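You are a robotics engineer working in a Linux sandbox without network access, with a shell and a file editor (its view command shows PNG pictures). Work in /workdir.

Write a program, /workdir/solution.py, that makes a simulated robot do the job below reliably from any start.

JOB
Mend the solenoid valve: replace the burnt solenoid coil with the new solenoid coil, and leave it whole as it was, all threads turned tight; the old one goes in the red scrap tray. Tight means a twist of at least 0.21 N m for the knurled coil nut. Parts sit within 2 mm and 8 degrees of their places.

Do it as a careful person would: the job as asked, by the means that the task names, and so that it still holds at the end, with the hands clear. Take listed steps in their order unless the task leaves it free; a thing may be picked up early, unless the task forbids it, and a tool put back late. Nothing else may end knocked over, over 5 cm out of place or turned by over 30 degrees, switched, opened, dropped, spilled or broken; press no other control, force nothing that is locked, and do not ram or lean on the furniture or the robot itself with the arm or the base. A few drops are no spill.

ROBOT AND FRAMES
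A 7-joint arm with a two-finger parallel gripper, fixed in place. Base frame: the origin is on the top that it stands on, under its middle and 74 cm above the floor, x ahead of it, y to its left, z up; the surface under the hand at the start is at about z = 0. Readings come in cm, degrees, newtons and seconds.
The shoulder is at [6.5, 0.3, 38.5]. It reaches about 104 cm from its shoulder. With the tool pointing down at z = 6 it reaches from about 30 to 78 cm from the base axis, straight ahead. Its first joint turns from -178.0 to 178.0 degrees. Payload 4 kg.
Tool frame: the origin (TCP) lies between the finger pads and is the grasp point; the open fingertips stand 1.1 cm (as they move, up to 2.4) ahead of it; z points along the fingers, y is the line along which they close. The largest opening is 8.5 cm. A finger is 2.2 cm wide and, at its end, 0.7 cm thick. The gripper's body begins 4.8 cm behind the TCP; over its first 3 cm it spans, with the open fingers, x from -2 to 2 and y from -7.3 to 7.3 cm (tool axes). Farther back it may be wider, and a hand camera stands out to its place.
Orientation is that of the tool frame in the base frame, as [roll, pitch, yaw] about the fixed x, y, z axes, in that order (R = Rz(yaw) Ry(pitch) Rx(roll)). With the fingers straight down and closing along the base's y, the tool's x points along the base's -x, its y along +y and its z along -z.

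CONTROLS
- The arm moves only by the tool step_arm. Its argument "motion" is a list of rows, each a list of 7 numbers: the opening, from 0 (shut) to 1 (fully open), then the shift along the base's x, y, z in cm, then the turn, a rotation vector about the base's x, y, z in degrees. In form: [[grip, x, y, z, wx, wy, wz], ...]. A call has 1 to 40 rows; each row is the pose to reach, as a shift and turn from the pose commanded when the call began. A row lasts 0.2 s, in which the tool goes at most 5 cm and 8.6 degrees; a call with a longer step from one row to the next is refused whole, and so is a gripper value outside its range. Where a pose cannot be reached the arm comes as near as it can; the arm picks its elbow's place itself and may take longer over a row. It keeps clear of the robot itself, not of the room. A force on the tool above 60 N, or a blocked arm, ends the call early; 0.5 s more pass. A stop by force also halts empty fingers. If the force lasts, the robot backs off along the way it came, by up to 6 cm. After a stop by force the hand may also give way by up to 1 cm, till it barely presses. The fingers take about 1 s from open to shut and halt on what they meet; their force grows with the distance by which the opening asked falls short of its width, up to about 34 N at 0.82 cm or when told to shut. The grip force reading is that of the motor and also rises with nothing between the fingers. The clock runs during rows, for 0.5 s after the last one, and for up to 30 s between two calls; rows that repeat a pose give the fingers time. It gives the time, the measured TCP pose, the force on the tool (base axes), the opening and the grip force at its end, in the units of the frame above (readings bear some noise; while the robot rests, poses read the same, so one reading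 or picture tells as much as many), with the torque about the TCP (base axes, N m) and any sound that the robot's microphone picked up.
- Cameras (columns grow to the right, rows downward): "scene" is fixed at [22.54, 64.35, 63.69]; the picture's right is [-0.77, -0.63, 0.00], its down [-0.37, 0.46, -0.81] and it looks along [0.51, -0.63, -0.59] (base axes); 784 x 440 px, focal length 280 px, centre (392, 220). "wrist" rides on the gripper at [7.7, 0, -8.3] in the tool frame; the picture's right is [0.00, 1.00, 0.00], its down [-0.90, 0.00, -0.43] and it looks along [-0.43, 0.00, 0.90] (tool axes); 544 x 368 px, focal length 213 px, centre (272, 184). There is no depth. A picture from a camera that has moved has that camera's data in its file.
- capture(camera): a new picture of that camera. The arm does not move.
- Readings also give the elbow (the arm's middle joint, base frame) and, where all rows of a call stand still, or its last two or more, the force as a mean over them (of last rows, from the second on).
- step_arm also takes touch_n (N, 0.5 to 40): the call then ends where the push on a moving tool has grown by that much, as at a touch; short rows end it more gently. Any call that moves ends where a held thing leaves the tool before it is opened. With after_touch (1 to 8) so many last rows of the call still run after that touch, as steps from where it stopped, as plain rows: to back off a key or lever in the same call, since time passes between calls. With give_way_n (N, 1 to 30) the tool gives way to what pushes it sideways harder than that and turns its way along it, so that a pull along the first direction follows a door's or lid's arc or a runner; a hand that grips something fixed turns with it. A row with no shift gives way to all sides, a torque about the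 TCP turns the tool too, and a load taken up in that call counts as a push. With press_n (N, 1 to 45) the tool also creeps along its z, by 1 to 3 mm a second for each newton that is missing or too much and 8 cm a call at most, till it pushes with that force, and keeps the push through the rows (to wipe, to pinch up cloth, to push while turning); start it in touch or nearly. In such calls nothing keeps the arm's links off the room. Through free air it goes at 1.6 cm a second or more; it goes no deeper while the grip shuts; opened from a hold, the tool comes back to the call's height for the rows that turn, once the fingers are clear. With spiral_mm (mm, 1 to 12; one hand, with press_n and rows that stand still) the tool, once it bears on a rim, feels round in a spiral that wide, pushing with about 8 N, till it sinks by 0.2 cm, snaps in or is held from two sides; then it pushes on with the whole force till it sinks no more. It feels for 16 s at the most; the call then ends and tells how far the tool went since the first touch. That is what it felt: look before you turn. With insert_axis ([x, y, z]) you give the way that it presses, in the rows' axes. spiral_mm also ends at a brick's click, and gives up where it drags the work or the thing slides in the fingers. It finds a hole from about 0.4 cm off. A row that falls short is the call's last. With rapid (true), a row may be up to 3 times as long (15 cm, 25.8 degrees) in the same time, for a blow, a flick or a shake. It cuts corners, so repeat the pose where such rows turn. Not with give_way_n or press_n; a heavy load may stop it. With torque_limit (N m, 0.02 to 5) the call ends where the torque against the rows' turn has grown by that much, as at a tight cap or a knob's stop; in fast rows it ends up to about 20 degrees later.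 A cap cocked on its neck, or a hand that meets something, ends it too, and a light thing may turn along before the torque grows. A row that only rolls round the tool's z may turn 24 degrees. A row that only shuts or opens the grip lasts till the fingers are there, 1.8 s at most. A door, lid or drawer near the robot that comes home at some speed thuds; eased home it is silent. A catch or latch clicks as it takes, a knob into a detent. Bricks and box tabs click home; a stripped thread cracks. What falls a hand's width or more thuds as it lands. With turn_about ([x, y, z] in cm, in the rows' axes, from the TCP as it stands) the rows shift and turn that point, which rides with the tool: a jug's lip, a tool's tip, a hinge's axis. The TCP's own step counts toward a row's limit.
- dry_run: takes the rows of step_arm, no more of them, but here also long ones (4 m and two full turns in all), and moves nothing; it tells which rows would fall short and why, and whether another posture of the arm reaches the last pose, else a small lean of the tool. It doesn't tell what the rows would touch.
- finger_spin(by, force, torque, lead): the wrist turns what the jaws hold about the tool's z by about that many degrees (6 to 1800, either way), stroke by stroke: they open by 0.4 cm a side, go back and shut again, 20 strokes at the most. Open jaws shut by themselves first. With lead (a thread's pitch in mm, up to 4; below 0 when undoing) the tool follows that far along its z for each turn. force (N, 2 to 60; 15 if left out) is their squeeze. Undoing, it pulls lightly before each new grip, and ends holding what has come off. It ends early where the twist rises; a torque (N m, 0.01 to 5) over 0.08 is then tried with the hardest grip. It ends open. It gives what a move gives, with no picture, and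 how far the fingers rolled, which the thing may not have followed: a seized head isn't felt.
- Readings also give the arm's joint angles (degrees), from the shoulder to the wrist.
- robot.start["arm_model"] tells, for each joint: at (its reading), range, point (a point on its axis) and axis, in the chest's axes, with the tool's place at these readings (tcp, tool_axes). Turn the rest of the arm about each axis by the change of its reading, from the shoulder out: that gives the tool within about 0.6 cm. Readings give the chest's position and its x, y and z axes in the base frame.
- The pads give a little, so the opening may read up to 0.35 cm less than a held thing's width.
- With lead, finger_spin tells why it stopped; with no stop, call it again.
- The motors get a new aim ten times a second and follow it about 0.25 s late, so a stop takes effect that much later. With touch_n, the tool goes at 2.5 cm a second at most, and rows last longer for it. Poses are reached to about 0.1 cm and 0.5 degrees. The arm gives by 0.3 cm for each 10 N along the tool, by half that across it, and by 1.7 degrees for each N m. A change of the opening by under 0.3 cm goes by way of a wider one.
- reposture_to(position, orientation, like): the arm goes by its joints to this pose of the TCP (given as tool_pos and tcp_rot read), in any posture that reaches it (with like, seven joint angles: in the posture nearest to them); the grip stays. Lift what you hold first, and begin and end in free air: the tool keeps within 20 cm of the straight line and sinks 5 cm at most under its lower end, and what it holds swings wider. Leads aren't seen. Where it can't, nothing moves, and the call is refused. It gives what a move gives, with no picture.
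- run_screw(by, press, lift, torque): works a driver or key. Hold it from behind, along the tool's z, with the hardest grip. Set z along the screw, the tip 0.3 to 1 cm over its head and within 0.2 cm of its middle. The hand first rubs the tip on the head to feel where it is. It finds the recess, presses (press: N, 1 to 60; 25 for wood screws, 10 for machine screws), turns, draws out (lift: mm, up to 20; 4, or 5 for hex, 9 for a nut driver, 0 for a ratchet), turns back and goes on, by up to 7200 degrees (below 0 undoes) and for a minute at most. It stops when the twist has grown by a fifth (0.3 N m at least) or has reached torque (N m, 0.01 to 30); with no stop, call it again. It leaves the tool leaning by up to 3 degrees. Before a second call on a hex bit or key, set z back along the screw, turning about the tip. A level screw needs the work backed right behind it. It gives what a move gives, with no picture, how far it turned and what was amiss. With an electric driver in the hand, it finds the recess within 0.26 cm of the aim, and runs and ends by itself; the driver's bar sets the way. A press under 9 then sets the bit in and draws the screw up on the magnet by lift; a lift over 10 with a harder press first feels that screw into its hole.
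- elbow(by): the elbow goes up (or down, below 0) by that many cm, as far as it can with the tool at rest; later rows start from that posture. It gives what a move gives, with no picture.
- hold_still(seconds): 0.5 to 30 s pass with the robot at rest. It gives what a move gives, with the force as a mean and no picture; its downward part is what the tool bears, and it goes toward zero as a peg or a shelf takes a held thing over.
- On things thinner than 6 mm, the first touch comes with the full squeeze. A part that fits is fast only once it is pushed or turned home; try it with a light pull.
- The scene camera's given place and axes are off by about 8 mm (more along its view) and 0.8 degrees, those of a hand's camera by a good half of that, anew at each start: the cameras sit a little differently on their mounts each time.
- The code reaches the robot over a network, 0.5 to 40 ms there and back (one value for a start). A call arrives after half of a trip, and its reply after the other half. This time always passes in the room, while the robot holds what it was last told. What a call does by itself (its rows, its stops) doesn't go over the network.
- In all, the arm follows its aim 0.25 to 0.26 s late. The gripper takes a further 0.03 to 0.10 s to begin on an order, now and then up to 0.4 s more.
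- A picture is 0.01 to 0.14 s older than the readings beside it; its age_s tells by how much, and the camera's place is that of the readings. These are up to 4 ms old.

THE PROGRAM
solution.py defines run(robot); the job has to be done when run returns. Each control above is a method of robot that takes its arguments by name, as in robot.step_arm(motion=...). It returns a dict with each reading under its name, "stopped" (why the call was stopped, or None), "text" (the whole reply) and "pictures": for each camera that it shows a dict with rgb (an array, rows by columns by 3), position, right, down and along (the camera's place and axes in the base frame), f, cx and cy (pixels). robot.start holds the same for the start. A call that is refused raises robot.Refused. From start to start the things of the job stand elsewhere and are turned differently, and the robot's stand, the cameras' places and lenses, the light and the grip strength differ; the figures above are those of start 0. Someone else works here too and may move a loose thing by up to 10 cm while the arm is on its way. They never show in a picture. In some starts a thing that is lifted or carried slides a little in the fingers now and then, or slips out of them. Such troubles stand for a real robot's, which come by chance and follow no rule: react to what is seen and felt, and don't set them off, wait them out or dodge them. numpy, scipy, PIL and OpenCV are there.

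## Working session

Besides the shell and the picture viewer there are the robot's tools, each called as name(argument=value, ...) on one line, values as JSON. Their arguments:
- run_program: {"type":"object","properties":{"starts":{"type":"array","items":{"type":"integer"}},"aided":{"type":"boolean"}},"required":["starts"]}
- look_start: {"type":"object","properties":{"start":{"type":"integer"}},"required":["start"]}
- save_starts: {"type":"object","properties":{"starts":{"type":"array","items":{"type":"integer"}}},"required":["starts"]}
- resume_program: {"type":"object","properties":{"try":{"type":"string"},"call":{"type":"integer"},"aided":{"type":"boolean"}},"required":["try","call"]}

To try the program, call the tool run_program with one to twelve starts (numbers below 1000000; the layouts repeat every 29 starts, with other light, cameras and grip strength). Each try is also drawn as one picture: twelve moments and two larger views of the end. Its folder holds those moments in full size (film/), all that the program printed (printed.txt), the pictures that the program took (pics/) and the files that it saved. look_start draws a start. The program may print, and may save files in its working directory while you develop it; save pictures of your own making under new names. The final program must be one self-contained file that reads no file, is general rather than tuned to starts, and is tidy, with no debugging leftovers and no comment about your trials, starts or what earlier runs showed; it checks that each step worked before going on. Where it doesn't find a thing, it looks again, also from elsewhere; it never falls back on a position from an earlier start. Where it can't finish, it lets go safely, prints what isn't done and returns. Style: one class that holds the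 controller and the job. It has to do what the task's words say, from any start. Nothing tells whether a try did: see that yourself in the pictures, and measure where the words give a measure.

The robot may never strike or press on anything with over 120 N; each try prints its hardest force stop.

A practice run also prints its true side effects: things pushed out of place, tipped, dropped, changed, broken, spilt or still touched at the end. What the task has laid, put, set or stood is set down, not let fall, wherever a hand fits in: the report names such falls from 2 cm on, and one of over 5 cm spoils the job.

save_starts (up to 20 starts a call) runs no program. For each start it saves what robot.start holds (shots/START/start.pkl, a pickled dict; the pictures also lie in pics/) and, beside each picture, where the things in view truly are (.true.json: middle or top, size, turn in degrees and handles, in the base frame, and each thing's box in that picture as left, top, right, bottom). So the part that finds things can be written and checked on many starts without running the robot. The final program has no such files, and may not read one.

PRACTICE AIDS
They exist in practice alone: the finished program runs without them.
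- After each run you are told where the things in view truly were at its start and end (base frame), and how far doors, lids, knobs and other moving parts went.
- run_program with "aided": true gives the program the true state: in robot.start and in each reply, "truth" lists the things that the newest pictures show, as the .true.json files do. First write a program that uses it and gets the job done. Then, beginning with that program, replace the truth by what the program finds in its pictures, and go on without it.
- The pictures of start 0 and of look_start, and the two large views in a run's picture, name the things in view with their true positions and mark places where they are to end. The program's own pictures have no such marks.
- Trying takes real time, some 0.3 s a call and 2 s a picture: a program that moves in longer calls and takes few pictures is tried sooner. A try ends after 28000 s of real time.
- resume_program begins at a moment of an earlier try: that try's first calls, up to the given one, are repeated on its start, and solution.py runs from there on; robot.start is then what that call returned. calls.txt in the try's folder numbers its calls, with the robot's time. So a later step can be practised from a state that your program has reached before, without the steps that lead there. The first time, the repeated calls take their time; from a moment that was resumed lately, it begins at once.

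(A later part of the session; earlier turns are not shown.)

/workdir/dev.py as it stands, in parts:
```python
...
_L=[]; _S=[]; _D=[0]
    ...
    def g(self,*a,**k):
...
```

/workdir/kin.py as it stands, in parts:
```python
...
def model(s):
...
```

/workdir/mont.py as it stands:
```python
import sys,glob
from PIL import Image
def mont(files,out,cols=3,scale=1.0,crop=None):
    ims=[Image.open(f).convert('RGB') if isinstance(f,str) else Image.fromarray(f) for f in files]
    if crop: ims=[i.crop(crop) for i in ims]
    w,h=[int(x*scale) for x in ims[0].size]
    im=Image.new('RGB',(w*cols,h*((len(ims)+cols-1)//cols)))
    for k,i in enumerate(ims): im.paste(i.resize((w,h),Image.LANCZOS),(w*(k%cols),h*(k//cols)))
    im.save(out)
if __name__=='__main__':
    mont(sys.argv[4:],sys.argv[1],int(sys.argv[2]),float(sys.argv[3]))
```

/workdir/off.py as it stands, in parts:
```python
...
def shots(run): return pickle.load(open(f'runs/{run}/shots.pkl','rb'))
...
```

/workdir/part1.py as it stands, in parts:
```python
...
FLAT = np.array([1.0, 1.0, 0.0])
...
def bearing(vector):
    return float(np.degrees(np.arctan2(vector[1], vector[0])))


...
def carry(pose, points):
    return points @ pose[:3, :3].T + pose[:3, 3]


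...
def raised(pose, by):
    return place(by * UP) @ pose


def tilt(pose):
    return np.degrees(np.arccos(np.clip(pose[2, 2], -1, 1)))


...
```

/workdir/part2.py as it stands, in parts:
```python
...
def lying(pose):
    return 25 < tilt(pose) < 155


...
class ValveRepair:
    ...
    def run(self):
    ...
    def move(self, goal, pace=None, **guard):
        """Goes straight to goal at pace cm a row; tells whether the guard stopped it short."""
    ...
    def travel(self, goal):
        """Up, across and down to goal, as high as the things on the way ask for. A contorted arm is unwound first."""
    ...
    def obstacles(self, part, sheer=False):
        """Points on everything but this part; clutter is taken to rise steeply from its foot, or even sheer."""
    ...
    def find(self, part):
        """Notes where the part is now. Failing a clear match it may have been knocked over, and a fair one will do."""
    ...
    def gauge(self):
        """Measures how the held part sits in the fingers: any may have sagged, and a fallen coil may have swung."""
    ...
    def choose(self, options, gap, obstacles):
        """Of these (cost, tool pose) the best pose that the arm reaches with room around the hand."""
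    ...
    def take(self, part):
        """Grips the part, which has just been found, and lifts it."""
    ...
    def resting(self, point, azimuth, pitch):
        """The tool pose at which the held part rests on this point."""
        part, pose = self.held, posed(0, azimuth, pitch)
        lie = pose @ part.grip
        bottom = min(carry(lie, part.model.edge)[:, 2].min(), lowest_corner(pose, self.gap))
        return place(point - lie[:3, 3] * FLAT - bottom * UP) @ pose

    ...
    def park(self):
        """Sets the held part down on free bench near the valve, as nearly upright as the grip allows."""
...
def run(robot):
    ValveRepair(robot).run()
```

run_program(starts=[219,220,221,222,223,224,225,226], aided=true)

```text
start 219: the program ran to its end; ended at 540 s after 301 calls; force stops 0; side effects: none; picture: runs/061_start219/film.png
truly, at the start (base frame, cm): solenoid coil middle [37.6, 31.7, 2.2], turned 90.0 degrees; coil spacer middle [43.0, 21.0, 10.3], turned 0.0 degrees; solenoid coil middle [43.0, 20.5, 12.8], turned 0.0 degrees; knurled coil nut middle [43.0, 21.0, 15.8], turned 0.0 degrees; burnt solenoid coil middle [43.0, 20.5, 7.7], turned 0.0 degrees; red scrap tray top [70.0, 24.0, 0.4], turned 0.0 degrees
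truly, at the end (base frame, cm): solenoid coil middle [43.0, 20.5, 7.7], turned 0.0 degrees; coil spacer middle [43.0, 20.9, 10.3], turned 18.0 degrees; solenoid coil middle [56.1, 9.4, 2.2], turned 0.0 degrees; knurled coil nut middle [46.9, 7.1, 0.9], turned 168.0 degrees; burnt solenoid coil middle [70.2, 23.9, 2.6], turned 109.0 degrees; red scrap tray top [70.0, 24.0, 0.4], turned 0.0 degrees; scrap tray middle [70.0, 24.0, 1.5], turned 0.0 degrees; leaflet middle [50.2, 47.8, 13.3], turned -8.0 degrees
Stopped: a place that the hand has to go to is out of reach. Not done: fit the sound coil; screw the nut tight; check the tray; check the valve.
real 327 troubles ['spacer is no longer whe', 'spacer slipped out of t', 'spacer slipped out of t', 'ace that the hand has t']

start 220: the program ran to its end; ended at 354 s after 176 calls; force stops 0; side effects: none; picture: runs/061_start220/film.png
truly, at the start (base frame, cm): solenoid coil middle [32.8, 34.8, 2.2], turned -104.0 degrees; coil spacer middle [29.0, 53.0, 10.3], turned 90.0 degrees; solenoid coil middle [29.5, 53.0, 12.8], turned 90.0 degrees; knurled coil nut middle [29.0, 53.0, 15.8], turned 90.0 degrees; burnt solenoid coil middle [29.5, 53.0, 7.7], turned 90.0 degrees; red scrap tray top [26.0, 80.0, 0.4], turned 90.0 degrees
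truly, at the end (base frame, cm): solenoid coil middle [32.5, 37.0, 2.2], turned 90.0 degrees; coil spacer middle [41.0, 28.1, 0.5], turned 90.0 degrees; solenoid coil middle [44.5, 40.0, 2.2], turned 90.0 degrees; knurled coil nut middle [44.0, 49.1, 0.9], turned -44.0 degrees; burnt solenoid coil middle [25.9, 79.6, 2.6], turned 164.0 degrees; red scrap tray top [26.0, 80.0, 0.4], turned 90.0 degrees; leaflet middle [0.0, 52.0, 13.3], turned 92.0 degrees
Stopped: a place that the hand has to go to is out of reach. Not done: fit the new coil; fit the spacer; fit the sound coil; screw the nut tight; check the tray; check the valve.
real 238 troubles ['ace that the hand has t']

start 221: the program ran to its end; ended at 412 s after 233 calls; force stops 0; side effects: none; picture: runs/061_start221/film.png
truly, at the start (base frame, cm): solenoid coil middle [37.1, 26.3, 2.2], turned 142.0 degrees; coil spacer middle [29.0, 43.0, 10.3], turned 90.0 degrees; solenoid coil middle [29.5, 43.0, 12.8], turned 90.0 degrees; knurled coil nut middle [29.0, 43.0, 15.8], turned 90.0 degrees; burnt solenoid coil middle [29.5, 43.0, 7.7], turned 90.0 degrees
truly, at the end (base frame, cm): solenoid coil middle [29.5, 43.0, 7.7], turned 89.0 degrees; coil spacer middle [29.0, 43.0, 10.3], turned 89.0 degrees; solenoid coil middle [44.4, 49.0, 2.2], turned 90.0 degrees; knurled coil nut middle [40.1, 39.5, 0.9], turned -28.0 degrees; burnt solenoid coil middle [26.2, 70.3, 2.6], turned 160.0 degrees; red scrap tray top [26.0, 70.0, 0.4], turned 90.0 degrees; scrap tray middle [26.0, 70.0, 1.5], turned 90.0 degrees
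Stopped: a place that the hand has to go to is out of reach. Not done: fit the sound coil; screw the nut tight; check the tray; check the valve.
real 267 troubles ['coil nut slipped out of', 'ace that the hand has t']

start 222: the program ran to its end; ended at 414 s after 229 calls; force stops 0; side effects: none; picture: runs/061_start222/film.png
truly, at the start (base frame, cm): solenoid coil middle [30.7, 32.1, 2.2], turned -112.0 degrees; coil spacer middle [29.0, 53.0, 10.3], turned 90.0 degrees; solenoid coil middle [29.5, 53.0, 12.8], turned 90.0 degrees; knurled coil nut middle [29.0, 53.0, 15.8], turned 90.0 degrees; burnt solenoid coil middle [29.5, 53.0, 7.7], turned 90.0 degrees; red scrap tray top [26.0, 80.0, 0.4], turned 90.0 degrees
truly, at the end (base frame, cm): solenoid coil middle [32.4, 34.0, 2.2], turned 90.0 degrees; coil spacer middle [17.2, 43.1, 0.5], turned 90.0 degrees; solenoid coil middle [41.5, 40.0, 2.2], turned 90.0 degrees; knurled coil nut middle [44.2, 49.0, 0.9], turned -44.0 degrees; burnt solenoid coil middle [25.9, 79.9, 2.6], turned 162.0 degrees; red scrap tray top [26.0, 80.0, 0.4], turned 90.0 degrees; leaflet middle [-5.0, 50.7, 13.3], turned 72.0 degrees
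Stopped: a place that the hand has to go to is out of reach. Not done: fit the new coil; fit the spacer; fit the sound coil; screw the nut tight; check the tray; check the valve.
real 263 troubles ['sound coil slipped out ', 'burnt coil slipped out ', 'burnt coil slipped out ', 'ace that the hand has t']

start 223: the program ran to its end; ended at 468 s after 256 calls; force stops 0; side effects: none; picture: runs/061_start223/film.png
truly, at the start (base frame, cm): solenoid coil middle [21.9, 81.9, 2.2], turned 173.0 degrees; coil spacer middle [26.0, 52.0, 10.3], turned -90.0 degrees; solenoid coil middle [25.5, 52.0, 12.8], turned -90.0 degrees; knurled coil nut middle [26.0, 52.0, 15.8], turned -90.0 degrees; burnt solenoid coil middle [25.5, 52.0, 7.7], turned -90.0 degrees; red scrap tray top [29.0, 25.0, 0.4], turned -90.0 degrees
truly, at the end (base frame, cm): solenoid coil middle [25.5, 52.0, 7.7], turned -89.0 degrees; coil spacer middle [26.0, 52.0, 10.3], turned -90.0 degrees; solenoid coil middle [13.6, 64.1, 2.2], turned -90.0 degrees; knurled coil nut middle [11.1, 52.1, 0.9], turned -43.0 degrees; burnt solenoid coil middle [29.2, 25.3, 2.6], turned 130.0 degrees; red scrap tray top [29.0, 25.0, 0.4], turned -90.0 degrees
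Stopped: a place that the hand has to go to is out of reach. Not done: fit the sound coil; screw the nut tight; check the tray; check the valve.
real 300 troubles ['new coil is no longer w', 'ace that the hand has t']

start 224: the program ran to its end; ended at 443 s after 244 calls; force stops 0; side effects: none; picture: runs/061_start224/film.png
truly, at the start (base frame, cm): solenoid coil middle [41.0, 36.8, 2.2], turned -20.0 degrees; coil spacer middle [34.0, 48.0, 10.3], turned 90.0 degrees; solenoid coil middle [34.5, 48.0, 12.8], turned 90.0 degrees; knurled coil nut middle [34.0, 48.0, 15.8], turned 90.0 degrees; burnt solenoid coil middle [34.5, 48.0, 7.7], turned 90.0 degrees; red scrap tray top [31.0, 75.0, 0.4], turned 90.0 degrees; leaflet middle [1.3, 48.6, 13.3], turned 95.0 degrees
truly, at the end (base frame, cm): solenoid coil middle [34.4, 48.0, 7.7], turned 86.0 degrees; coil spacer middle [34.0, 48.0, 10.3], turned 108.0 degrees; solenoid coil middle [50.6, 40.0, 2.2], turned 90.0 degrees; knurled coil nut middle [47.1, 49.1, 0.9], turned -34.0 degrees; burnt solenoid coil middle [31.1, 75.4, 2.6], turned 156.0 degrees; red scrap tray top [31.0, 75.0, 0.4], turned 90.0 degrees
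Stopped: a place that the hand has to go to is out of reach. Not done: fit the sound coil; screw the nut tight; check the tray; check the valve.
real 277 troubles ['fingers missed the spac', 'ace that the hand has t']

start 225: the program ran to its end; ended at 344 s after 173 calls; force stops 0; side effects: none; picture: runs/061_start225/film.png
truly, at the start (base frame, cm): solenoid coil middle [47.8, 21.9, 2.2], turned -32.0 degrees; coil spacer middle [34.0, 48.0, 10.3], turned 90.0 degrees; solenoid coil middle [34.5, 48.0, 12.8], turned 90.0 degrees; knurled coil nut middle [34.0, 48.0, 15.8], turned 90.0 degrees; burnt solenoid coil middle [34.5, 48.0, 7.7], turned 90.0 degrees; red scrap tray top [31.0, 75.0, 0.4], turned 90.0 degrees
truly, at the end (base frame, cm): solenoid coil middle [47.6, 24.9, 2.2], turned 90.0 degrees; coil spacer middle [34.9, 31.1, 0.5], turned 78.0 degrees; solenoid coil middle [47.5, 40.0, 2.2], turned 90.0 degrees; knurled coil nut middle [46.9, 49.1, 0.9], turned -32.0 degrees; burnt solenoid coil middle [31.1, 75.2, 2.6], turned 157.0 degrees; red scrap tray top [31.0, 75.0, 0.4], turned 90.0 degrees
Stopped: a place that the hand has to go to is out of reach. Not done: fit the new coil; fit the spacer; fit the sound coil; screw the nut tight; check the tray; check the valve.
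real 239 troubles ['ace that the hand has t']

start 226: the program ran to its end; ended at 350 s after 185 calls; force stops 0; side effects: none; picture: runs/061_start226/film.png
truly, at the start (base frame, cm): solenoid coil middle [43.1, 48.0, 2.2], turned 171.0 degrees; coil spacer middle [29.0, 53.0, 10.3], turned 90.0 degrees; solenoid coil middle [29.5, 53.0, 12.8], turned 90.0 degrees; knurled coil nut middle [29.0, 53.0, 15.8], turned 90.0 degrees; burnt solenoid coil middle [29.5, 53.0, 7.7], turned 90.0 degrees; red scrap tray top [26.0, 80.0, 0.4], turned 90.0 degrees; leaflet middle [3.3, 46.8, 13.3], turned 97.0 degrees
truly, at the end (base frame, cm): solenoid coil middle [44.4, 48.9, 2.2], turned 90.0 degrees; coil spacer middle [37.9, 27.9, 0.5], turned 85.0 degrees; solenoid coil middle [44.3, 36.9, 2.2], turned 85.0 degrees; knurled coil nut middle [32.8, 37.1, 0.9], turned -45.0 degrees; burnt solenoid coil middle [26.1, 79.8, 2.6], turned 165.0 degrees; red scrap tray top [26.0, 80.0, 0.4], turned 90.0 degrees; leaflet middle [3.3, 46.8, 13.3], turned 97.0 degrees
Stopped: a place that the hand has to go to is out of reach. Not done: fit the new coil; fit the spacer; fit the sound coil; screw the nut tight; check the tray; check the valve.
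real 232 troubles ['coil nut slipped out of', 'ace that the hand has t']
```

```bash
cd /workdir && cp final_v9.py solution.py
```

```text
(no output)
```

```bash
cd /workdir && for s in 219 220 221 222 223 224 225 226; do grep -B2 'choose() -> !!' runs/061_start$s/log.txt | sed -e 's/  */ /g' | cut -c1-110 | tail -2; grep -c DROP runs/061_start$s/log.txt; done
cat > fault8.py <<'E'

import random as _rnd
def _main(job):
    """lays parts on their side along the valve's plate"""
    rs=_rnd.Random(int(job.robot.start['pictures']['wrist']['rgb'].astype(int).sum())+_SEED)
    todo={job.nut.name, rs.choice([job.upper.name,job.new.name])}
    hover,grasps=job.hover,job.grasps
    def hv(p):
        if p.name not in todo: return hover(p)
        todo.discard(p.name)
        for _ in range(3):
            lower=job.lower
            def lw(pose):
                spot=(pose@p.grip)[:3,3]*FLAT
                job.travel(raised(pose,10))
                job.move(raised(job.resting(spot,bearing(spot),62),1.5))
                job.reading=job.robot.step_arm(motion=[[1.]+[0.]*6]*3)
                job.reading=job.robot.step_arm(motion=[[1.,0,0,k,0,0,0] for k in (2,4,6,8,8)])
                job.held=None; p.fell=True; job.opening=1.
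            job.lower=lw
            try: job.park()
            finally: job.lower=lower
            job.find(p)
            if lying(p.pose): break
            if tilt(p.pose)>90: raise InterruptedError('injector: upside down')
            job.take(p)
        else: raise InterruptedError('injector: not tipped')
        job.grasps=lambda part:[g for g in grasps(part) if abs(g[1][:3,1]@part.pose[:3,2])>0.95]
        try: job.take(p)
        finally: job.grasps=grasps
        job.gauge()
        opts=[]
        for _ in range(40):
            spot=carry(job.valve,np.array([rs.choice([-1,1])*(5.1+p.radius*(1 if p.lug else .8)+rs.random()*0.5),rs.uniform(-3,3),0]))
            for a in (0,180):
              for pitch in (0,15,30):
                pose=job.resting(spot,bearing(job.valve[:3,0])+a,pitch)
                body=carry(np.linalg.inv(job.valve)@pose@p.grip,p.model.edge)
                if np.abs(body[:,0]).min()>(5.5 if body[0,0]>0 else 3.9): opts.append((rs.random(),raised(pose,0.3)))
        job.lower(job.choose(opts,job.gap+1.8,job.obstacles(p)))
        _L.append(f"{job.reading['time']:6.1f} DROP {p.name} {carry(np.linalg.inv(job.valve),p.pose[:3,3])}")
        raise InterruptedError('injector: laid by the plate')
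    job.hover=hv
    job.run()
E
(cat part1.py part2.py dev.py; echo '_SEED=2'; cat fault8.py) > solution.py && python -c "import solution"
```

```text
 526.7 slide_down(sound coil) -> !!RuntimeError('a place that the hand has to go to is out of reach') 
 526.7 choose() -> !!RuntimeError('a place that the hand has to go to is out of reach') 
0
 336.2 slide_down(new coil) -> !!RuntimeError('a place that the hand has to go to is out of reach') 
 336.2 choose() -> !!RuntimeError('a place that the hand has to go to is out of reach') 
0
 398.2 slide_down(sound coil) -> !!RuntimeError('a place that the hand has to go to is out of reach') 
 398.2 choose() -> !!RuntimeError('a place that the hand has to go to is out of reach') 
0
 397.1 slide_down(new coil) -> !!RuntimeError('a place that the hand has to go to is out of reach') 
 397.1 choose() -> !!RuntimeError('a place that the hand has to go to is out of reach') 
0
 454.9 slide_down(sound coil) -> !!RuntimeError('a place that the hand has to go to is out of reach') 
 454.9 choose() -> !!RuntimeError('a place that the hand has to go to is out of reach') 
0
 429.3 slide_down(sound coil) -> !!RuntimeError('a place that the hand has to go to is out of reach') 
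 429.3 choose() -> !!RuntimeError('a place that the hand has to go to is out of reach') 
0
 327.4 slide_down(new coil) -> !!RuntimeError('a place that the hand has to go to is out of reach') 
 327.4 choose() -> !!RuntimeError('a place that the hand has to go to is out of reach') 
0
 335.1 slide_down(new coil) -> !!RuntimeError('a place that the hand has to go to is out of reach') 
 335.1 choose() -> !!RuntimeError('a place that the hand has to go to is out of reach') 
0
```

run_program(starts=[227,228,229,230,231,232], aided=true)

```text
start 227: the program ran to its end; ended at 1211 s after 625 calls; force stops 0; side effects: none; picture: runs/062_start227/film.png
truly, at the start (base frame, cm): solenoid coil middle [51.1, -28.1, 2.2], turned 128.0 degrees; coil spacer middle [53.0, -19.0, 10.3], turned 0.0 degrees; solenoid coil middle [53.0, -19.5, 12.8], turned 0.0 degrees; knurled coil nut middle [53.0, -19.0, 15.8], turned 0.0 degrees; burnt solenoid coil middle [53.0, -19.5, 7.7], turned 0.0 degrees; red scrap tray top [80.0, -16.0, 0.4], turned 0.0 degrees; leaflet middle [45.4, 14.2, 13.3], turned 17.0 degrees
truly, at the end (base frame, cm): solenoid coil middle [53.0, -19.4, 7.7], turned -2.0 degrees; solenoid coil middle [53.0, -19.4, 12.8], turned 0.0 degrees; knurled coil nut middle [53.0, -19.0, 15.8], turned 145.0 degrees; burnt solenoid coil middle [79.4, -15.9, 2.6], turned 79.0 degrees; red scrap tray top [80.0, -16.0, 0.4], turned 0.0 degrees; scrap tray middle [80.0, -16.0, 1.5], turned 0.0 degrees; leaflet middle [45.4, 14.2, 13.3], turned 17.0 degrees
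real 673 troubles ["ctor: not tipped') ", 'spacer slipped out of t', "ctor: upside down') ", 'coil nut slipped out of', 'coil nut slipped out of', 'coil nut slipped out of', 'coil nut slipped out of', 'coil nut slipped out of']

start 228: the program ran to its end; ended at 1031 s after 530 calls; force stops 0; side effects: none; picture: runs/062_start228/film.png
truly, at the start (base frame, cm): solenoid coil middle [39.5, 29.5, 2.2], turned -79.0 degrees; coil spacer middle [34.0, 48.0, 10.3], turned 90.0 degrees; solenoid coil middle [34.5, 48.0, 12.8], turned 90.0 degrees; knurled coil nut middle [34.0, 48.0, 15.8], turned 90.0 degrees; burnt solenoid coil middle [34.5, 48.0, 7.7], turned 90.0 degrees; red scrap tray top [31.0, 75.0, 0.4], turned 90.0 degrees; leaflet middle [9.2, 58.6, 13.3], turned 78.0 degrees
truly, at the end (base frame, cm): solenoid coil middle [34.4, 47.7, 7.7], turned 61.0 degrees; solenoid coil middle [34.4, 47.8, 12.8], turned 64.0 degrees; knurled coil nut middle [34.0, 48.0, 15.8], turned -164.0 degrees; burnt solenoid coil middle [30.9, 75.2, 2.6], turned 157.0 degrees; red scrap tray top [31.0, 75.0, 0.4], turned 90.0 degrees; leaflet middle [9.2, 58.6, 13.3], turned 78.0 degrees; scrap tray middle [31.0, 75.0, 1.5], turned 90.0 degrees
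Stopped: the sound coil has turned on the stem. Not done: check the valve.
real 617 troubles ['spacer slipped out of t', 'sound coil is no longer', 'sound coil slipped out ', 'sound coil slipped out ', 'sound coil is no longer', 'coil nut slipped out of', 'sound coil has turned o']

start 229: the program ran to its end; ended at 1355 s after 665 calls; force stops 0; side effects: none; picture: runs/062_start229/film.png
truly, at the start (base frame, cm): solenoid coil middle [58.9, -11.1, 2.2], turned -89.0 degrees; coil spacer middle [53.0, 1.0, 10.3], turned 0.0 degrees; solenoid coil middle [53.0, 0.5, 12.8], turned 0.0 degrees; knurled coil nut middle [53.0, 1.0, 15.8], turned 0.0 degrees; burnt solenoid coil middle [53.0, 0.5, 7.7], turned 0.0 degrees; red scrap tray top [80.0, 4.0, 0.4], turned 0.0 degrees; leaflet middle [40.2, 21.9, 13.3], turned 9.0 degrees
truly, at the end (base frame, cm): solenoid coil middle [53.0, 0.6, 7.7], turned 1.0 degrees; coil spacer middle [53.0, 1.0, 10.2], turned 0.0 degrees; solenoid coil middle [53.0, 0.5, 12.8], turned 0.0 degrees; knurled coil nut middle [53.0, 1.0, 15.8], turned -39.0 degrees; burnt solenoid coil middle [80.3, 4.2, 2.6], turned 92.0 degrees; red scrap tray top [80.0, 4.0, 0.4], turned 0.0 degrees; leaflet middle [40.2, 21.9, 13.3], turned 9.0 degrees; scrap tray middle [80.0, 4.0, 1.5], turned 0.0 degrees
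real 739 troubles ['spacer slipped out of t', 'sound coil is no longer', 'ctor: laid by the plate', 'fingers met something o', 'fingers met something o', 'fingers met something o', 'sound coil slipped out ', 'arm is too folded to ri']

start 230: the program ran to its end; ended at 1131 s after 556 calls; force stops 0; side effects: none; picture: runs/062_start230/film.png
truly, at the start (base frame, cm): solenoid coil middle [65.6, 35.2, 2.2], turned -36.0 degrees; coil spacer middle [55.2, 18.4, 10.3], turned -135.0 degrees; solenoid coil middle [54.8, 18.7, 12.8], turned -135.0 degrees; knurled coil nut middle [55.2, 18.4, 15.8], turned -135.0 degrees; burnt solenoid coil middle [54.8, 18.7, 7.7], turned -135.0 degrees; red scrap tray top [38.2, -2.8, 0.4], turned -135.0 degrees
truly, at the end (base frame, cm): solenoid coil middle [54.8, 18.7, 7.7], turned -135.0 degrees; coil spacer middle [55.1, 18.3, 10.2], turned -143.0 degrees; solenoid coil middle [54.8, 18.8, 12.8], turned -135.0 degrees; knurled coil nut middle [55.2, 18.4, 15.8], turned 74.0 degrees; burnt solenoid coil middle [38.6, -2.9, 2.6], turned 85.0 degrees; red scrap tray top [38.2, -2.8, 0.4], turned -135.0 degrees; leaflet middle [81.3, 2.1, 13.3], turned -153.0 degrees; scrap tray middle [38.2, -2.8, 1.5], turned -135.0 degrees
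real 673 troubles ['new coil slipped out of', 'new coil slipped out of', 'new coil slipped out of', 'new coil slipped out of', "ctor: upside down') "]

start 231: the program ran to its end; ended at 899 s after 454 calls; force stops 0; side effects: none; picture: runs/062_start231/film.png
truly, at the start (base frame, cm): solenoid coil middle [56.9, 19.3, 2.2], turned 5.0 degrees; coil spacer middle [43.8, 24.1, 10.3], turned 45.0 degrees; solenoid coil middle [44.2, 23.7, 12.8], turned 45.0 degrees; knurled coil nut middle [43.8, 24.1, 15.8], turned 45.0 degrees; burnt solenoid coil middle [44.2, 23.7, 7.7], turned 45.0 degrees; red scrap tray top [60.8, 45.3, 0.4], turned 45.0 degrees; leaflet middle [19.7, 41.9, 13.3], turned 39.0 degrees
truly, at the end (base frame, cm): solenoid coil middle [44.2, 23.7, 7.7], turned 46.0 degrees; coil spacer middle [43.8, 24.0, 10.2], turned 45.0 degrees; solenoid coil middle [44.2, 23.7, 12.8], turned 45.0 degrees; knurled coil nut middle [43.8, 24.1, 15.8], turned 45.0 degrees; burnt solenoid coil middle [61.2, 45.4, 2.6], turned 127.0 degrees; red scrap tray top [60.8, 45.3, 0.4], turned 45.0 degrees; leaflet middle [19.7, 41.9, 13.3], turned 39.0 degrees; scrap tray middle [60.8, 45.3, 1.5], turned 45.0 degrees
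real 543 troubles ["ctor: not tipped') ", 'arm is too folded to ri', 'arm is too folded to ri']

start 232: the program ran to its end; ended at 1302 s after 633 calls; force stops 0; side effects: none; picture: runs/062_start232/film.png
truly, at the start (base frame, cm): solenoid coil middle [53.4, -3.5, 2.2], turned 136.0 degrees; coil spacer middle [52.3, -15.6, 10.3], turned -45.0 degrees; solenoid coil middle [52.0, -15.9, 12.8], turned -45.0 degrees; knurled coil nut middle [52.3, -15.6, 15.8], turned -45.0 degrees; burnt solenoid coil middle [52.0, -15.9, 7.7], turned -45.0 degrees; red scrap tray top [73.5, -32.5, 0.4], turned -45.0 degrees; leaflet middle [70.3, 6.7, 13.3], turned -53.0 degrees
truly, at the end (base frame, cm): solenoid coil middle [52.0, -15.9, 7.7], turned -45.0 degrees; solenoid coil middle [51.9, -15.9, 12.8], turned -45.0 degrees; knurled coil nut middle [52.3, -15.6, 15.8], turned -144.0 degrees; burnt solenoid coil middle [73.6, -32.7, 2.6], turned 66.0 degrees; red scrap tray top [73.5, -32.5, 0.4], turned -45.0 degrees; leaflet middle [72.0, 6.8, 13.3], turned -57.0 degrees; scrap tray middle [73.5, -32.5, 1.5], turned -45.0 degrees
real 737 troubles ['new coil found no footi', 'new coil slipped out of', 'fingers missed the new ', 'coil nut slipped out of', 'arm is too folded to ri', 'coil nut slipped out of', 'coil nut slipped out of']
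```

```bash
cd /workdir && cp final_v9.py solution.py
```

```text
(no output)
```

```bash
cd /workdir && grep -n -e 'put_on' -e 'screw_on' -e 'seen_on_stem' -e inspect runs/062_start228/log.txt | sed -e 's/  */ /g' | cut -c1-150; echo; awk '/screw_on/{n++} n>=1' runs/062_start228/log.txt | tail -75 | sed -e 's/  */ /g' | cut -c1-170
```

```text
31: 49.5 seen_on_stem(coil nut) -> True [33.92 47.98 15.85]y-2t0
73: 198.8 seen_on_stem(sound coil) -> True [33.92 47.98 12.85]y1t0
88: 228.5 seen_on_stem(spacer) -> True [33.92 47.98 10.25]y0t0
120: 266.9 seen_on_stem(burnt coil) -> True [33.92 47.98 7.65]y0t0
147: 311.6 put_on(new coil) -> 
169: 357.7 seen_on_stem(new coil) -> True [33.92 47.98 7.65]y-5t0
174: 360.0 seen_on_stem(new coil) -> True [33.92 47.98 7.65]y-4t0
188: 394.3 seen_on_stem(new coil) -> True [33.92 47.98 7.65]y1t0
191: 396.6 put_on(spacer) -> 
213: 428.6 seen_on_stem(spacer) -> True [33.92 47.98 10.25]y-4t0
216: 430.9 put_on(sound coil) -> !!InterruptedError('the sound coil is no longer where it was') 
227: 437.6 put_on(sound coil) -> !!InterruptedError('the sound coil slipped out of the fingers') 
259: 479.9 put_on(sound coil) -> !!InterruptedError('the sound coil slipped out of the fingers') 
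312: 574.7 put_on(sound coil) -> !!InterruptedError('the sound coil is no longer where it was') 
332: 599.2 put_on(sound coil) -> 
379: 682.3 seen_on_stem(sound coil) -> True [33.92 47.98 12.85]y-0t0
382: 684.5 screw_on() -> !!InterruptedError('the coil nut slipped out of the fingers') 
421: 750.7 screw_on() -> 
506: 992.7 seen_on_stem(coil nut) -> True [33.92 47.98 15.85]y-2t0
523:1024.1 inspect() -> !!RuntimeError('the sound coil has turned on the stem') 

 793.1 look_at([37.12 44.76 1.5 ],22,125.67) -> view [40.21 40.24 22.11]y126t180 F[-0.9, 0.2, 0.1] T0.01 g4.66 0.1 q[39, 41, -18, 84, 14, 56, 65]
 795.7 #86
 795.7 look_at([56.95 17.14 1.5 ],22,-54.33) -> view [53.77 21.63 21.88]y-54t180 F[-0.2, 0.0, -0.1] T-0.01 g4.66 0.1 q[41, 42, 28, 86, -22, 58, -61]
 801.4 #87
 801.4 take(coil nut) -> [46.91 31.02 5.69]y-60t90
 801.4 choose() -> [46.42 31.8 2.69]y126t150 
 809.6 #88
 809.6 move() -> False [46.44 32.1 2.74]y126t150 F[-0.1, 0.2, -0.3] T-0.01 g5.25 0.0 q[55, 65, 1, 83, 37, 49, 42]
 814.9 clasp(coil nut) -> [46.36 31.91 2.74]y125t150 F[-0.2, 0.2, -0.2] T0.01 g2.88 45.0 q[56, 65, 2, 84, 37, 49, 41]
 816.4 move() -> False [46.31 31.85 6.93]y125t150 F[0.3, 0.4, -1.9] T0.05 g2.88 44.9 q[55, 60, 1, 85, 36, 52, 43]
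 818.1 park() -> 
 818.1 gauge() -> True [46.91 31.02 5.78]y-46t81 grip [-0.31 0. 1.51]y178t130 gap 2.88
 818.1 #89
 818.1 choose() -> [47.53 30.2 2.35]y123t130 
 818.1 lower([47.53 30.2 2.35]y123t130) -> [47.51 30.22 8.45]y124t130 F[-0.5, -0.5, 0.8] T-0.01 g4.62 0.0 q[-16, 82, -54, 79, 11, 54, 106]
 821.8 move() -> True [47.56 30.09 2.41]y124t130 F[0.7, -0.5, 1.0] T0.01 g2.88 44.8 q[-14, 88, -52, 76, 12, 52, 109]
 828.6 find(coil nut) -> [46.93 30.87 0.85]y0t0
 828.6 close_look(coil nut,[47.03 30.9 1.21]) -> q0.98/c0.91@[46.93 30.87 0.85]y0t0 
 828.6 look_at([47.03 30.9 1.21],22,123.61) -> view [50.15 26.51 21.96]y123t180 F[0.4, -0.2, -0.3] T0.0 g4.62 0.0 q[10, 44, -36, 87, 28, 58, 70]
 828.6 move() -> False [47.48 29.98 22.1 ]y124t130 F[-0.3, 0.2, -0.3] T-0.03 g4.62 0.0 q[-18, 69, -60, 81, 5, 61, 99]
 832.7 #90
 832.7 sightings(view,coil nut,[47.03 30.9 1.21]) -> ([46.88 30.88 0.85],[46.94 30.92 0.85]) 
 832.7 take(coil nut) -> [46.94 30.9 5.78]y-3t0
 832.7 choose() -> [46.93 30.87 2.65]y0t180 
 839.2 #91
 839.2 move() -> False [46.88 30.96 2.61]y0t180 F[-0.1, 0.6, 0.1] T-0.04 g5.22 0.1 q[36, 58, -2, 92, 3, 30, -39]
 843.4 clasp(coil nut) -> [46.88 30.96 2.62]y-0t180 F[-0.6, -0.2, -0.1] T0.01 g2.91 44.9 q[36, 58, -1, 92, 2, 30, -39]
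 844.9 move() -> False [46.91 30.9 7.55]y-0t180 F[0.0, 1.0, -0.4] T0.0 g2.91 44.7 q[36, 52, -2, 93, 2, 35, -39]
 846.9 gauge() -> True [46.94 30.9 5.75]y-1t1 grip [0.03 0. 1.8 ]y1t179 gap 2.91
 846.9 #92
 846.9 hover(coil nut) -> 
 846.9 move() -> False [46.95 31.12 21.35]y-0t180 F[-0.2, 1.4, -0.6] T0.02 g2.91 45.2 q[35, 39, -4, 88, 2, 53, -39]
 856.6 gauge() -> True [33.94 47.93 17.81]y164t0 grip [ 0.03 -0. 1.85]y1t180 gap 2.91
 856.6 #93
 859.1 move() -> True [34.1 47.97 18.51]y164t180 F[2.7, 0.6, -0.5] T0.01 g2.91 44.8 q[38, 53, -42, 79, 37, 62, 78]
 861.6 twist(-220) -> False [33.95 48.07 18.42]y-55t180 F[0.3, 0.0, 0.6] T-0.05 g2.91 44.7 q[72, 47, 23, 80, -20, 57, -100]
 875.5 clasp(coil nut) -> [33.94 48.02 17.71]y165t180 F[1.0, 0.6, -0.4] T0.01 g2.96 45.2 q[42, 51, -33, 80, 30, 58, 83]
 876.8 twist(-220) -> False [34.04 47.95 17.61]y-56t180 F[2.3, -2.0, 1.9] T0.0 g2.96 44.5 q[73, 48, 24, 82, -22, 55, -99]
 890.0 clasp(coil nut) -> [33.96 48. 17.66]y165t180 F[1.7, 1.4, -0.1] T-0.02 g2.98 44.5 q[42, 51, -33, 80, 31, 57, 83]
 891.3 twist(-220) -> False [34.04 47.93 17.56]y-55t180 F[2.7, 1.6, 0.5] T0.01 g2.98 44.9 q[73, 48, 24, 82, -22, 55, -98]
 902.9 clasp(coil nut) -> [33.94 48. 17.59]y164t180 F[0.6, 0.9, 0.0] T0.0 g2.91 44.4 q[43, 51, -32, 80, 29, 57, 84]
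 904.2 twist(-220) -> False [34.03 47.93 17.5 ]y-56t180 F[2.0, -1.5, -0.3] T0.01 g2.91 45.5 q[75, 48, 28, 82, -24, 56, -97]
 917.2 clasp(coil nut) -> [33.87 48.04 17.7 ]y165t180 F[0.4, 0.7, -0.1] T0.04 g2.95 44.5 q[44, 50, -30, 80, 27, 57, 86]
 918.5 twist(-220) -> False [34.08 47.88 17.61]y-56t180 F[3.2, -3.6, 0.9] T0.01 g2.95 44.8 q[75, 48, 27, 82, -24, 56, -98]
 931.7 clasp(coil nut) -> [33.91 48.03 17.7 ]y165t180 F[0.5, 0.6, -0.1] T-0.02 g2.97 45.2 q[44, 50, -30, 80, 27, 57, 86]
 933.2 twist(-220) -> False [34.06 47.92 17.63]y-55t180 F[2.5, -3.5, 0.2] T0.01 g2.97 44.4 q[75, 48, 29, 82, -25, 56, -96]
 944.9 clasp(coil nut) -> [33.92 48. 17.65]y165t180 F[0.8, 2.2, -0.2] T0.01 g2.96 44.7 q[44, 50, -29, 80, 26, 56, 86]
 946.2 twist(-220) -> False [34.05 47.89 17.57]y-55t179 F[2.9, 0.6, 1.5] T-0.02 g2.96 44.7 q[75, 48, 28, 82, -25, 56, -97]
 958.9 clasp(coil nut) -> [33.89 48.04 17.62]y164t180 F[0.3, -0.5, 0.5] T0.01 g3.02 44.7 q[45, 50, -28, 80, 26, 57, 86]
 960.7 twist(-220) -> False [34.06 47.9 17.55]y-56t180 F[3.5, -2.4, 1.0] T0.05 g3.02 44.7 q[75, 48, 28, 82, -25, 56, -97]
 973.4 clasp(coil nut) -> [33.95 48.02 17.72]y165t180 F[-1.0, -0.5, 0.6] T0.03 g2.95 44.4 q[44, 50, -29, 79, 26, 57, 86]
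 974.8 twist(-220) -> False [34.04 47.93 17.61]y-56t180 F[1.6, -1.3, 0.5] T0.02 g2.95 44.9 q[75, 48, 28, 82, -25, 56, -97]
 986.4 clasp(coil nut) -> [33.9 48.01 17.68]y165t179 F[0.9, 2.1, 0.1] T-0.03 g2.89 45.2 q[44, 50, -29, 81, 27, 56, 85]
 987.7 twist(-220) -> True [34.01 48. 17.61]y45t180 F[0.4, 0.3, 0.0] T-0.2 g2.89 45.1 q[61, 46, 2, 81, -2, 53, -14]
 991.4 move() -> False [34.07 48.07 19.82]y45t180 F[0.0, -0.1, 0.0] T-0.01 g3.96 0.1 q[61, 45, 2, 80, -2, 56, -13]
 992.7 seen_on_stem(coil nut) -> True [33.92 47.98 15.85]y-2t0
 992.7 move() -> False [34.05 48.1 22.04]y45t180 F[0.0, 1.0, -0.1] T0.03 g3.96 0.2 q[61, 43, 2, 78, -1, 59, -13]
 996.0 #94
1002.4 tighten() -> True [33.93 48.06 17.77]y152t180 F[-0.5, 0.2, -0.7] T-0.04 g4.42 0.1 q[46, 50, -26, 80, 23, 56, 75]
1014.6 move() -> False [33.99 48.02 19.91]y152t180 F[-0.1, 0.9, -0.4] T-0.01 g4.02 0.1 q[46, 48, -26, 78, 23, 59, 76]
1016.0 scrap() -> 
1016.0 find(scrap tray) -> [30.92 74.81 0. ]y-180t0
1016.0 close_look(scrap tray,[30.86 74.76 0. ]) -> q1.12/c0.87@[30.92 74.81 0. ]y-180t0 
1016.0 look_at([30.86 74.76 0. ],32,151.80) -> view [28.7 63.93 31.81]y92t165 F[0.0, -0.3, -0.1] T0.01 g4.02 0.1 q[60, 46, -17, 56, 8, 65, 18]
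1016.0 move() -> False [33.97 47.99 32.04]y152t180 F[-0.3, 0.7, -0.2] T-0.02 g4.02 0.0 q[45, 41, -29, 68, 19, 76, 79]
1020.7 #95
1020.7 sightings(view,scrap tray,[30.86 74.76 0. ]) -> ([30.86 74.76 0. ],[30.96 74.94 0. ]) 
1020.7 find(burnt coil) -> [30.57 74.68 2.54]y68t0
1020.7 close_look(burnt coil,[30.55 74.66 2.54]) -> q0.89/c0.60@[30.57 74.68 2.54]y68t0 
1020.7 look_at([30.55 74.66 2.54],22,91.61) -> view [28.22 63.61 22.08]y92t165 F[-0.1, -0.1, -0.2] T-0.06 g4.02 0.0 q[60, 50, -16, 67, 9, 50, 18]
1024.1 #96
1024.1 sightings(view,burnt coil,[30.55 74.66 2.54]) -> ([30.54 74.75 2.54],[30.59 74.68 2.54]) 
1024.1 inspect() -> !!RuntimeError('the sound coil has turned on the stem') 
1028.6 #97
1028.6 recover() -> 
```

```bash
cd /workdir && cat > t48.py <<'E'
from off import *
S=shots('062_start228')
for n,s in enumerate(S):
    T=[(t['name'][:8],t['centre'][2],t['yaw'],t['tilt']) for t in s['truth'] or [] if 'tilt' in t and abs(t['centre'][0]-34.2)<1.5 and abs(t['centre'][1]-48)<1.5]
    if n>len(S)-45: print(n,round(s['t']),s['p'],T)
E
python t48.py
```

```text
54 543 [53.71 37.8  22.05] [('solenoid', 7.7, 90.0, 0), ('coil spa', 10.3, 84.0, 0)]
55 548 [35.57 21.93 22.01] [('solenoid', 7.7, 90.0, 0), ('coil spa', 10.3, 84.0, 0)]
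56 555 [47.23 33.22  9.28] [('solenoid', 7.7, 90.0, 0)]
57 564 [46.89 33.08  8.01] [('solenoid', 7.7, 90.0, 0)]
58 580 [48.02 26.97 35.86] [('solenoid', 7.7, 90.0, 0)]
59 585 [54.06 13.77 22.22] [('solenoid', 7.7, 90.0, 0)]
60 589 [40.37 23.05 21.98] [('solenoid', 7.7, 90.0, 0)]
61 595 [60.15 11.25 21.97] [('solenoid', 7.7, 90.0, 0)]
62 598 [51.   16.57 10.07] [('solenoid', 7.7, 90.0, 0)]
63 605 [48.21 11.83 22.18] [('solenoid', 7.7, 90.0, 0)]
64 609 [55.89 27.08 21.89] [('solenoid', 7.7, 90.0, 0)]
65 615 [44.26  7.34 22.03] [('solenoid', 7.7, 90.0, 0)]
66 618 [48.72 14.67  9.27] [('solenoid', 7.7, 90.0, 0), ('coil spa', 10.3, 84.0, 0)]
67 629 [48.73 14.68  8.31] [('solenoid', 7.7, 90.0, 0)]
68 646 [47.98 24.14 22.  ] [('solenoid', 7.7, 90.0, 0), ('coil spa', 10.3, 84.0, 0)]
69 653 [49.79 19.48  9.8 ] [('solenoid', 7.7, 90.0, 0)]
70 662 [49.84 19.38  8.72] [('solenoid', 7.7, 90.0, 0)]
71 670 [33.99 47.94 20.75] [('solenoid', 7.7, 90.0, 0), ('coil spa', 10.3, 84.0, 0), ('solenoid', 19.1, 90.0, 1)]
72 684 [33.9  47.98 21.97] [('solenoid', 7.7, 90.0, 0), ('solenoid', 12.9, 90.0, 0)]
73 686 [41.6  49.   22.23] [('solenoid', 7.7, 90.0, 0), ('coil spa', 10.3, 84.0, 0), ('solenoid', 12.9, 90.0, 0)]
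74 690 [45.98 49.69  7.34] [('solenoid', 7.7, 90.0, 0), ('solenoid', 12.9, 90.0, 0)]
75 697 [45.99 49.54  7.59] [('solenoid', 7.7, 90.0, 0), ('solenoid', 12.9, 90.0, 0)]
76 697 [45.99 49.54  7.59] [('solenoid', 7.7, 90.0, 0), ('solenoid', 12.9, 90.0, 0)]
77 720 [43.8  44.84 22.08] [('solenoid', 7.7, 61.0, 0), ('coil spa', 10.3, 52.0, 0), ('solenoid', 12.9, 65.0, 0)]
78 725 [40.53 37.91 22.07] [('solenoid', 7.7, 61.0, 0), ('coil spa', 10.3, 52.0, 0), ('solenoid', 12.9, 65.0, 0)]
79 731 [51.38 51.92 22.08] [('solenoid', 7.7, 61.0, 0), ('coil spa', 10.3, 52.0, 0), ('solenoid', 12.9, 65.0, 0)]
80 736 [47.36 48.08  7.43] [('solenoid', 7.7, 61.0, 0), ('solenoid', 12.9, 65.0, 0)]
81 755 [51.32 44.36 35.99] [('solenoid', 7.7, 61.0, 0), ('coil spa', 10.3, 52.0, 0), ('solenoid', 12.9, 65.0, 0)]
82 758 [47.76 42.04 22.17] [('solenoid', 7.7, 61.0, 0), ('coil spa', 10.3, 52.0, 0), ('solenoid', 12.9, 65.0, 0)]
83 767 [44.41 45.73  7.45] [('solenoid', 7.7, 61.0, 0), ('coil spa', 10.3, 52.0, 0), ('solenoid', 12.9, 65.0, 0)]
84 774 [44.31 45.92  7.61] [('solenoid', 7.7, 61.0, 0), ('solenoid', 12.9, 65.0, 0)]
85 793 [50.18 26.66 22.05] [('solenoid', 7.7, 61.0, 0), ('solenoid', 12.9, 65.0, 0)]
86 796 [40.21 40.24 22.11] [('solenoid', 7.7, 61.0, 0), ('solenoid', 12.9, 65.0, 0)]
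87 801 [53.77 21.63 21.88] [('solenoid', 7.7, 61.0, 0), ('coil spa', 10.3, 52.0, 0), ('solenoid', 12.9, 65.0, 0)]
88 810 [46.4  31.63  7.54] [('solenoid', 7.7, 61.0, 0), ('solenoid', 12.9, 65.0, 0)]
89 818 [46.31 31.85  6.93] [('solenoid', 7.7, 61.0, 0), ('solenoid', 12.9, 65.0, 0)]
90 833 [50.15 26.51 21.96] [('solenoid', 7.7, 61.0, 0), ('solenoid', 12.9, 65.0, 0)]
91 839 [46.92 30.89  7.62] [('solenoid', 7.7, 61.0, 0), ('solenoid', 12.9, 65.0, 0)]
92 847 [46.91 30.9   7.55] [('solenoid', 7.7, 61.0, 0), ('solenoid', 12.9, 65.0, 0)]
93 857 [33.97 47.92 19.66] [('solenoid', 7.7, 61.0, 0), ('coil spa', 10.3, 52.0, 0), ('solenoid', 12.9, 65.0, 0), ('knurled ', 17.9, 151.0, 0)]
94 996 [33.86 47.88 21.97] [('solenoid', 7.7, 61.0, 0), ('coil spa', 10.3, 52.0, 0), ('solenoid', 12.8, 65.0, 0), ('knurled ', 15.8, -149.0, 0)]
95 1021 [28.7  63.93 31.81] [('solenoid', 7.7, 61.0, 0), ('coil spa', 10.2, 52.0, 0), ('solenoid', 12.8, 64.0, 0), ('knurled ', 15.8, -164.0, 0)]
96 1024 [28.22 63.61 22.08] [('solenoid', 7.7, 61.0, 0), ('coil spa', 10.2, 52.0, 0), ('solenoid', 12.8, 64.0, 0), ('knurled ', 15.8, -164.0, 0)]
97 1029 [34.19 47.91 21.86] [('solenoid', 7.7, 61.0, 0), ('coil spa', 10.2, 52.0, 0), ('solenoid', 12.8, 64.0, 0), ('knurled ', 15.8, -164.0, 0)]
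```

```bash
cd /workdir && sed -n 395,412p runs/062_start228/log.txt | sed -e 's/  */ /g' | cut -c1-170; awk '$3+0>=697 && $3+0<=721' runs/062_start228/calls.txt | head -0; grep -n -E ' (69[7-9]|70[0-9]|71[0-9])\.[0-9]' runs/062_start228/calls.txt | cut -c1-200 | head -20; echo; grep -l 'has turned' runs/*/printed.txt
```

```text
 697.2 gauge() -> True [45.93 49.54 5.75]y3t1 grip [-0.06 0. 1.84]y-2t179 gap 2.95
 697.2 #75
 697.2 park() -> 
 697.2 gauge() -> True [45.93 49.54 5.71]y1t1 grip [-0.06 0. 1.88]y-0t179 gap 2.95
 697.2 #76
 697.2 choose() -> [47.06 49. 2.61]y0t180 
 697.2 move() -> False [45.98 49.51 12.64]y1t180 F[-0.4, 0.5, -0.9] T0.01 g2.95 44.7 q[59, 61, 18, 60, -18, 61, -40]
 708.4 find(coil nut) -> [47.36 48.18 1.5 ]y44t90
 708.4 close_look(coil nut,[47.59 48.94 3.6 ]) -> q0.80/c0.97@[47.36 48.18 1.5 ]y44t90 
 708.4 look_at([47.59 48.94 3.6 ],22,47.28) -> view [43.8 44.84 22.08]y47t180 F[-1.2, 0.0, 0.3] T0.01 g8.54 0.0 q[53, 47, 6, 70, -5, 63, 1]
 708.4 overlook(45.26) -> [39.46 39.78 41.95]y45t180 F[0.7, 0.9, -0.4] T0.01 g8.54 0.1 q[55, 29, 9, 65, -4, 86, -1]
 720.0 #77
 720.0 sightings(view,coil nut,[47.59 48.94 3.6 ]) -> ([47.25 47.95 0.85],[47.39 48.17 1.5 ]) 
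 720.0 examine_ends(coil nut,q0.80/c0.97@[47.36 48.18 1.5 ]y44t90) -> 
 720.0 look_at([35.11 36.39 1.5 ],22,-136.09) -> view [40.53 37.91 22.07]y-166t180 F[0.4, 0.1, 0.6] T0.02 g8.54 0.0 q[29, 43, -32, 87, 25, 58, 126]
 725.3 #78
 725.3 look_at([59.6 59.97 1.5 ],22,43.91) -> view [51.38 51.92 22.08]y44t165 F[0.2, 0.7, -0.9] T-0.05 g8.54 0.0 q[53, 50, 7, 65, -6, 50, -2]
 730.6 #79
382:382 697.2 s step_arm
383:383 697.2 s capture
384:384 697.4 s capture
385:385 699.6 s step_arm
386:386 700.7 s step_arm
387:387 704.4 s step_arm
388:388 706.8 s step_arm
389:389 708.4 s step_arm
390:390 711.0 s step_arm
391:391 716.8 s reposture_to
392:392 718.1 s step_arm

runs/027_start61/printed.txt
runs/062_start228/printed.txt
```

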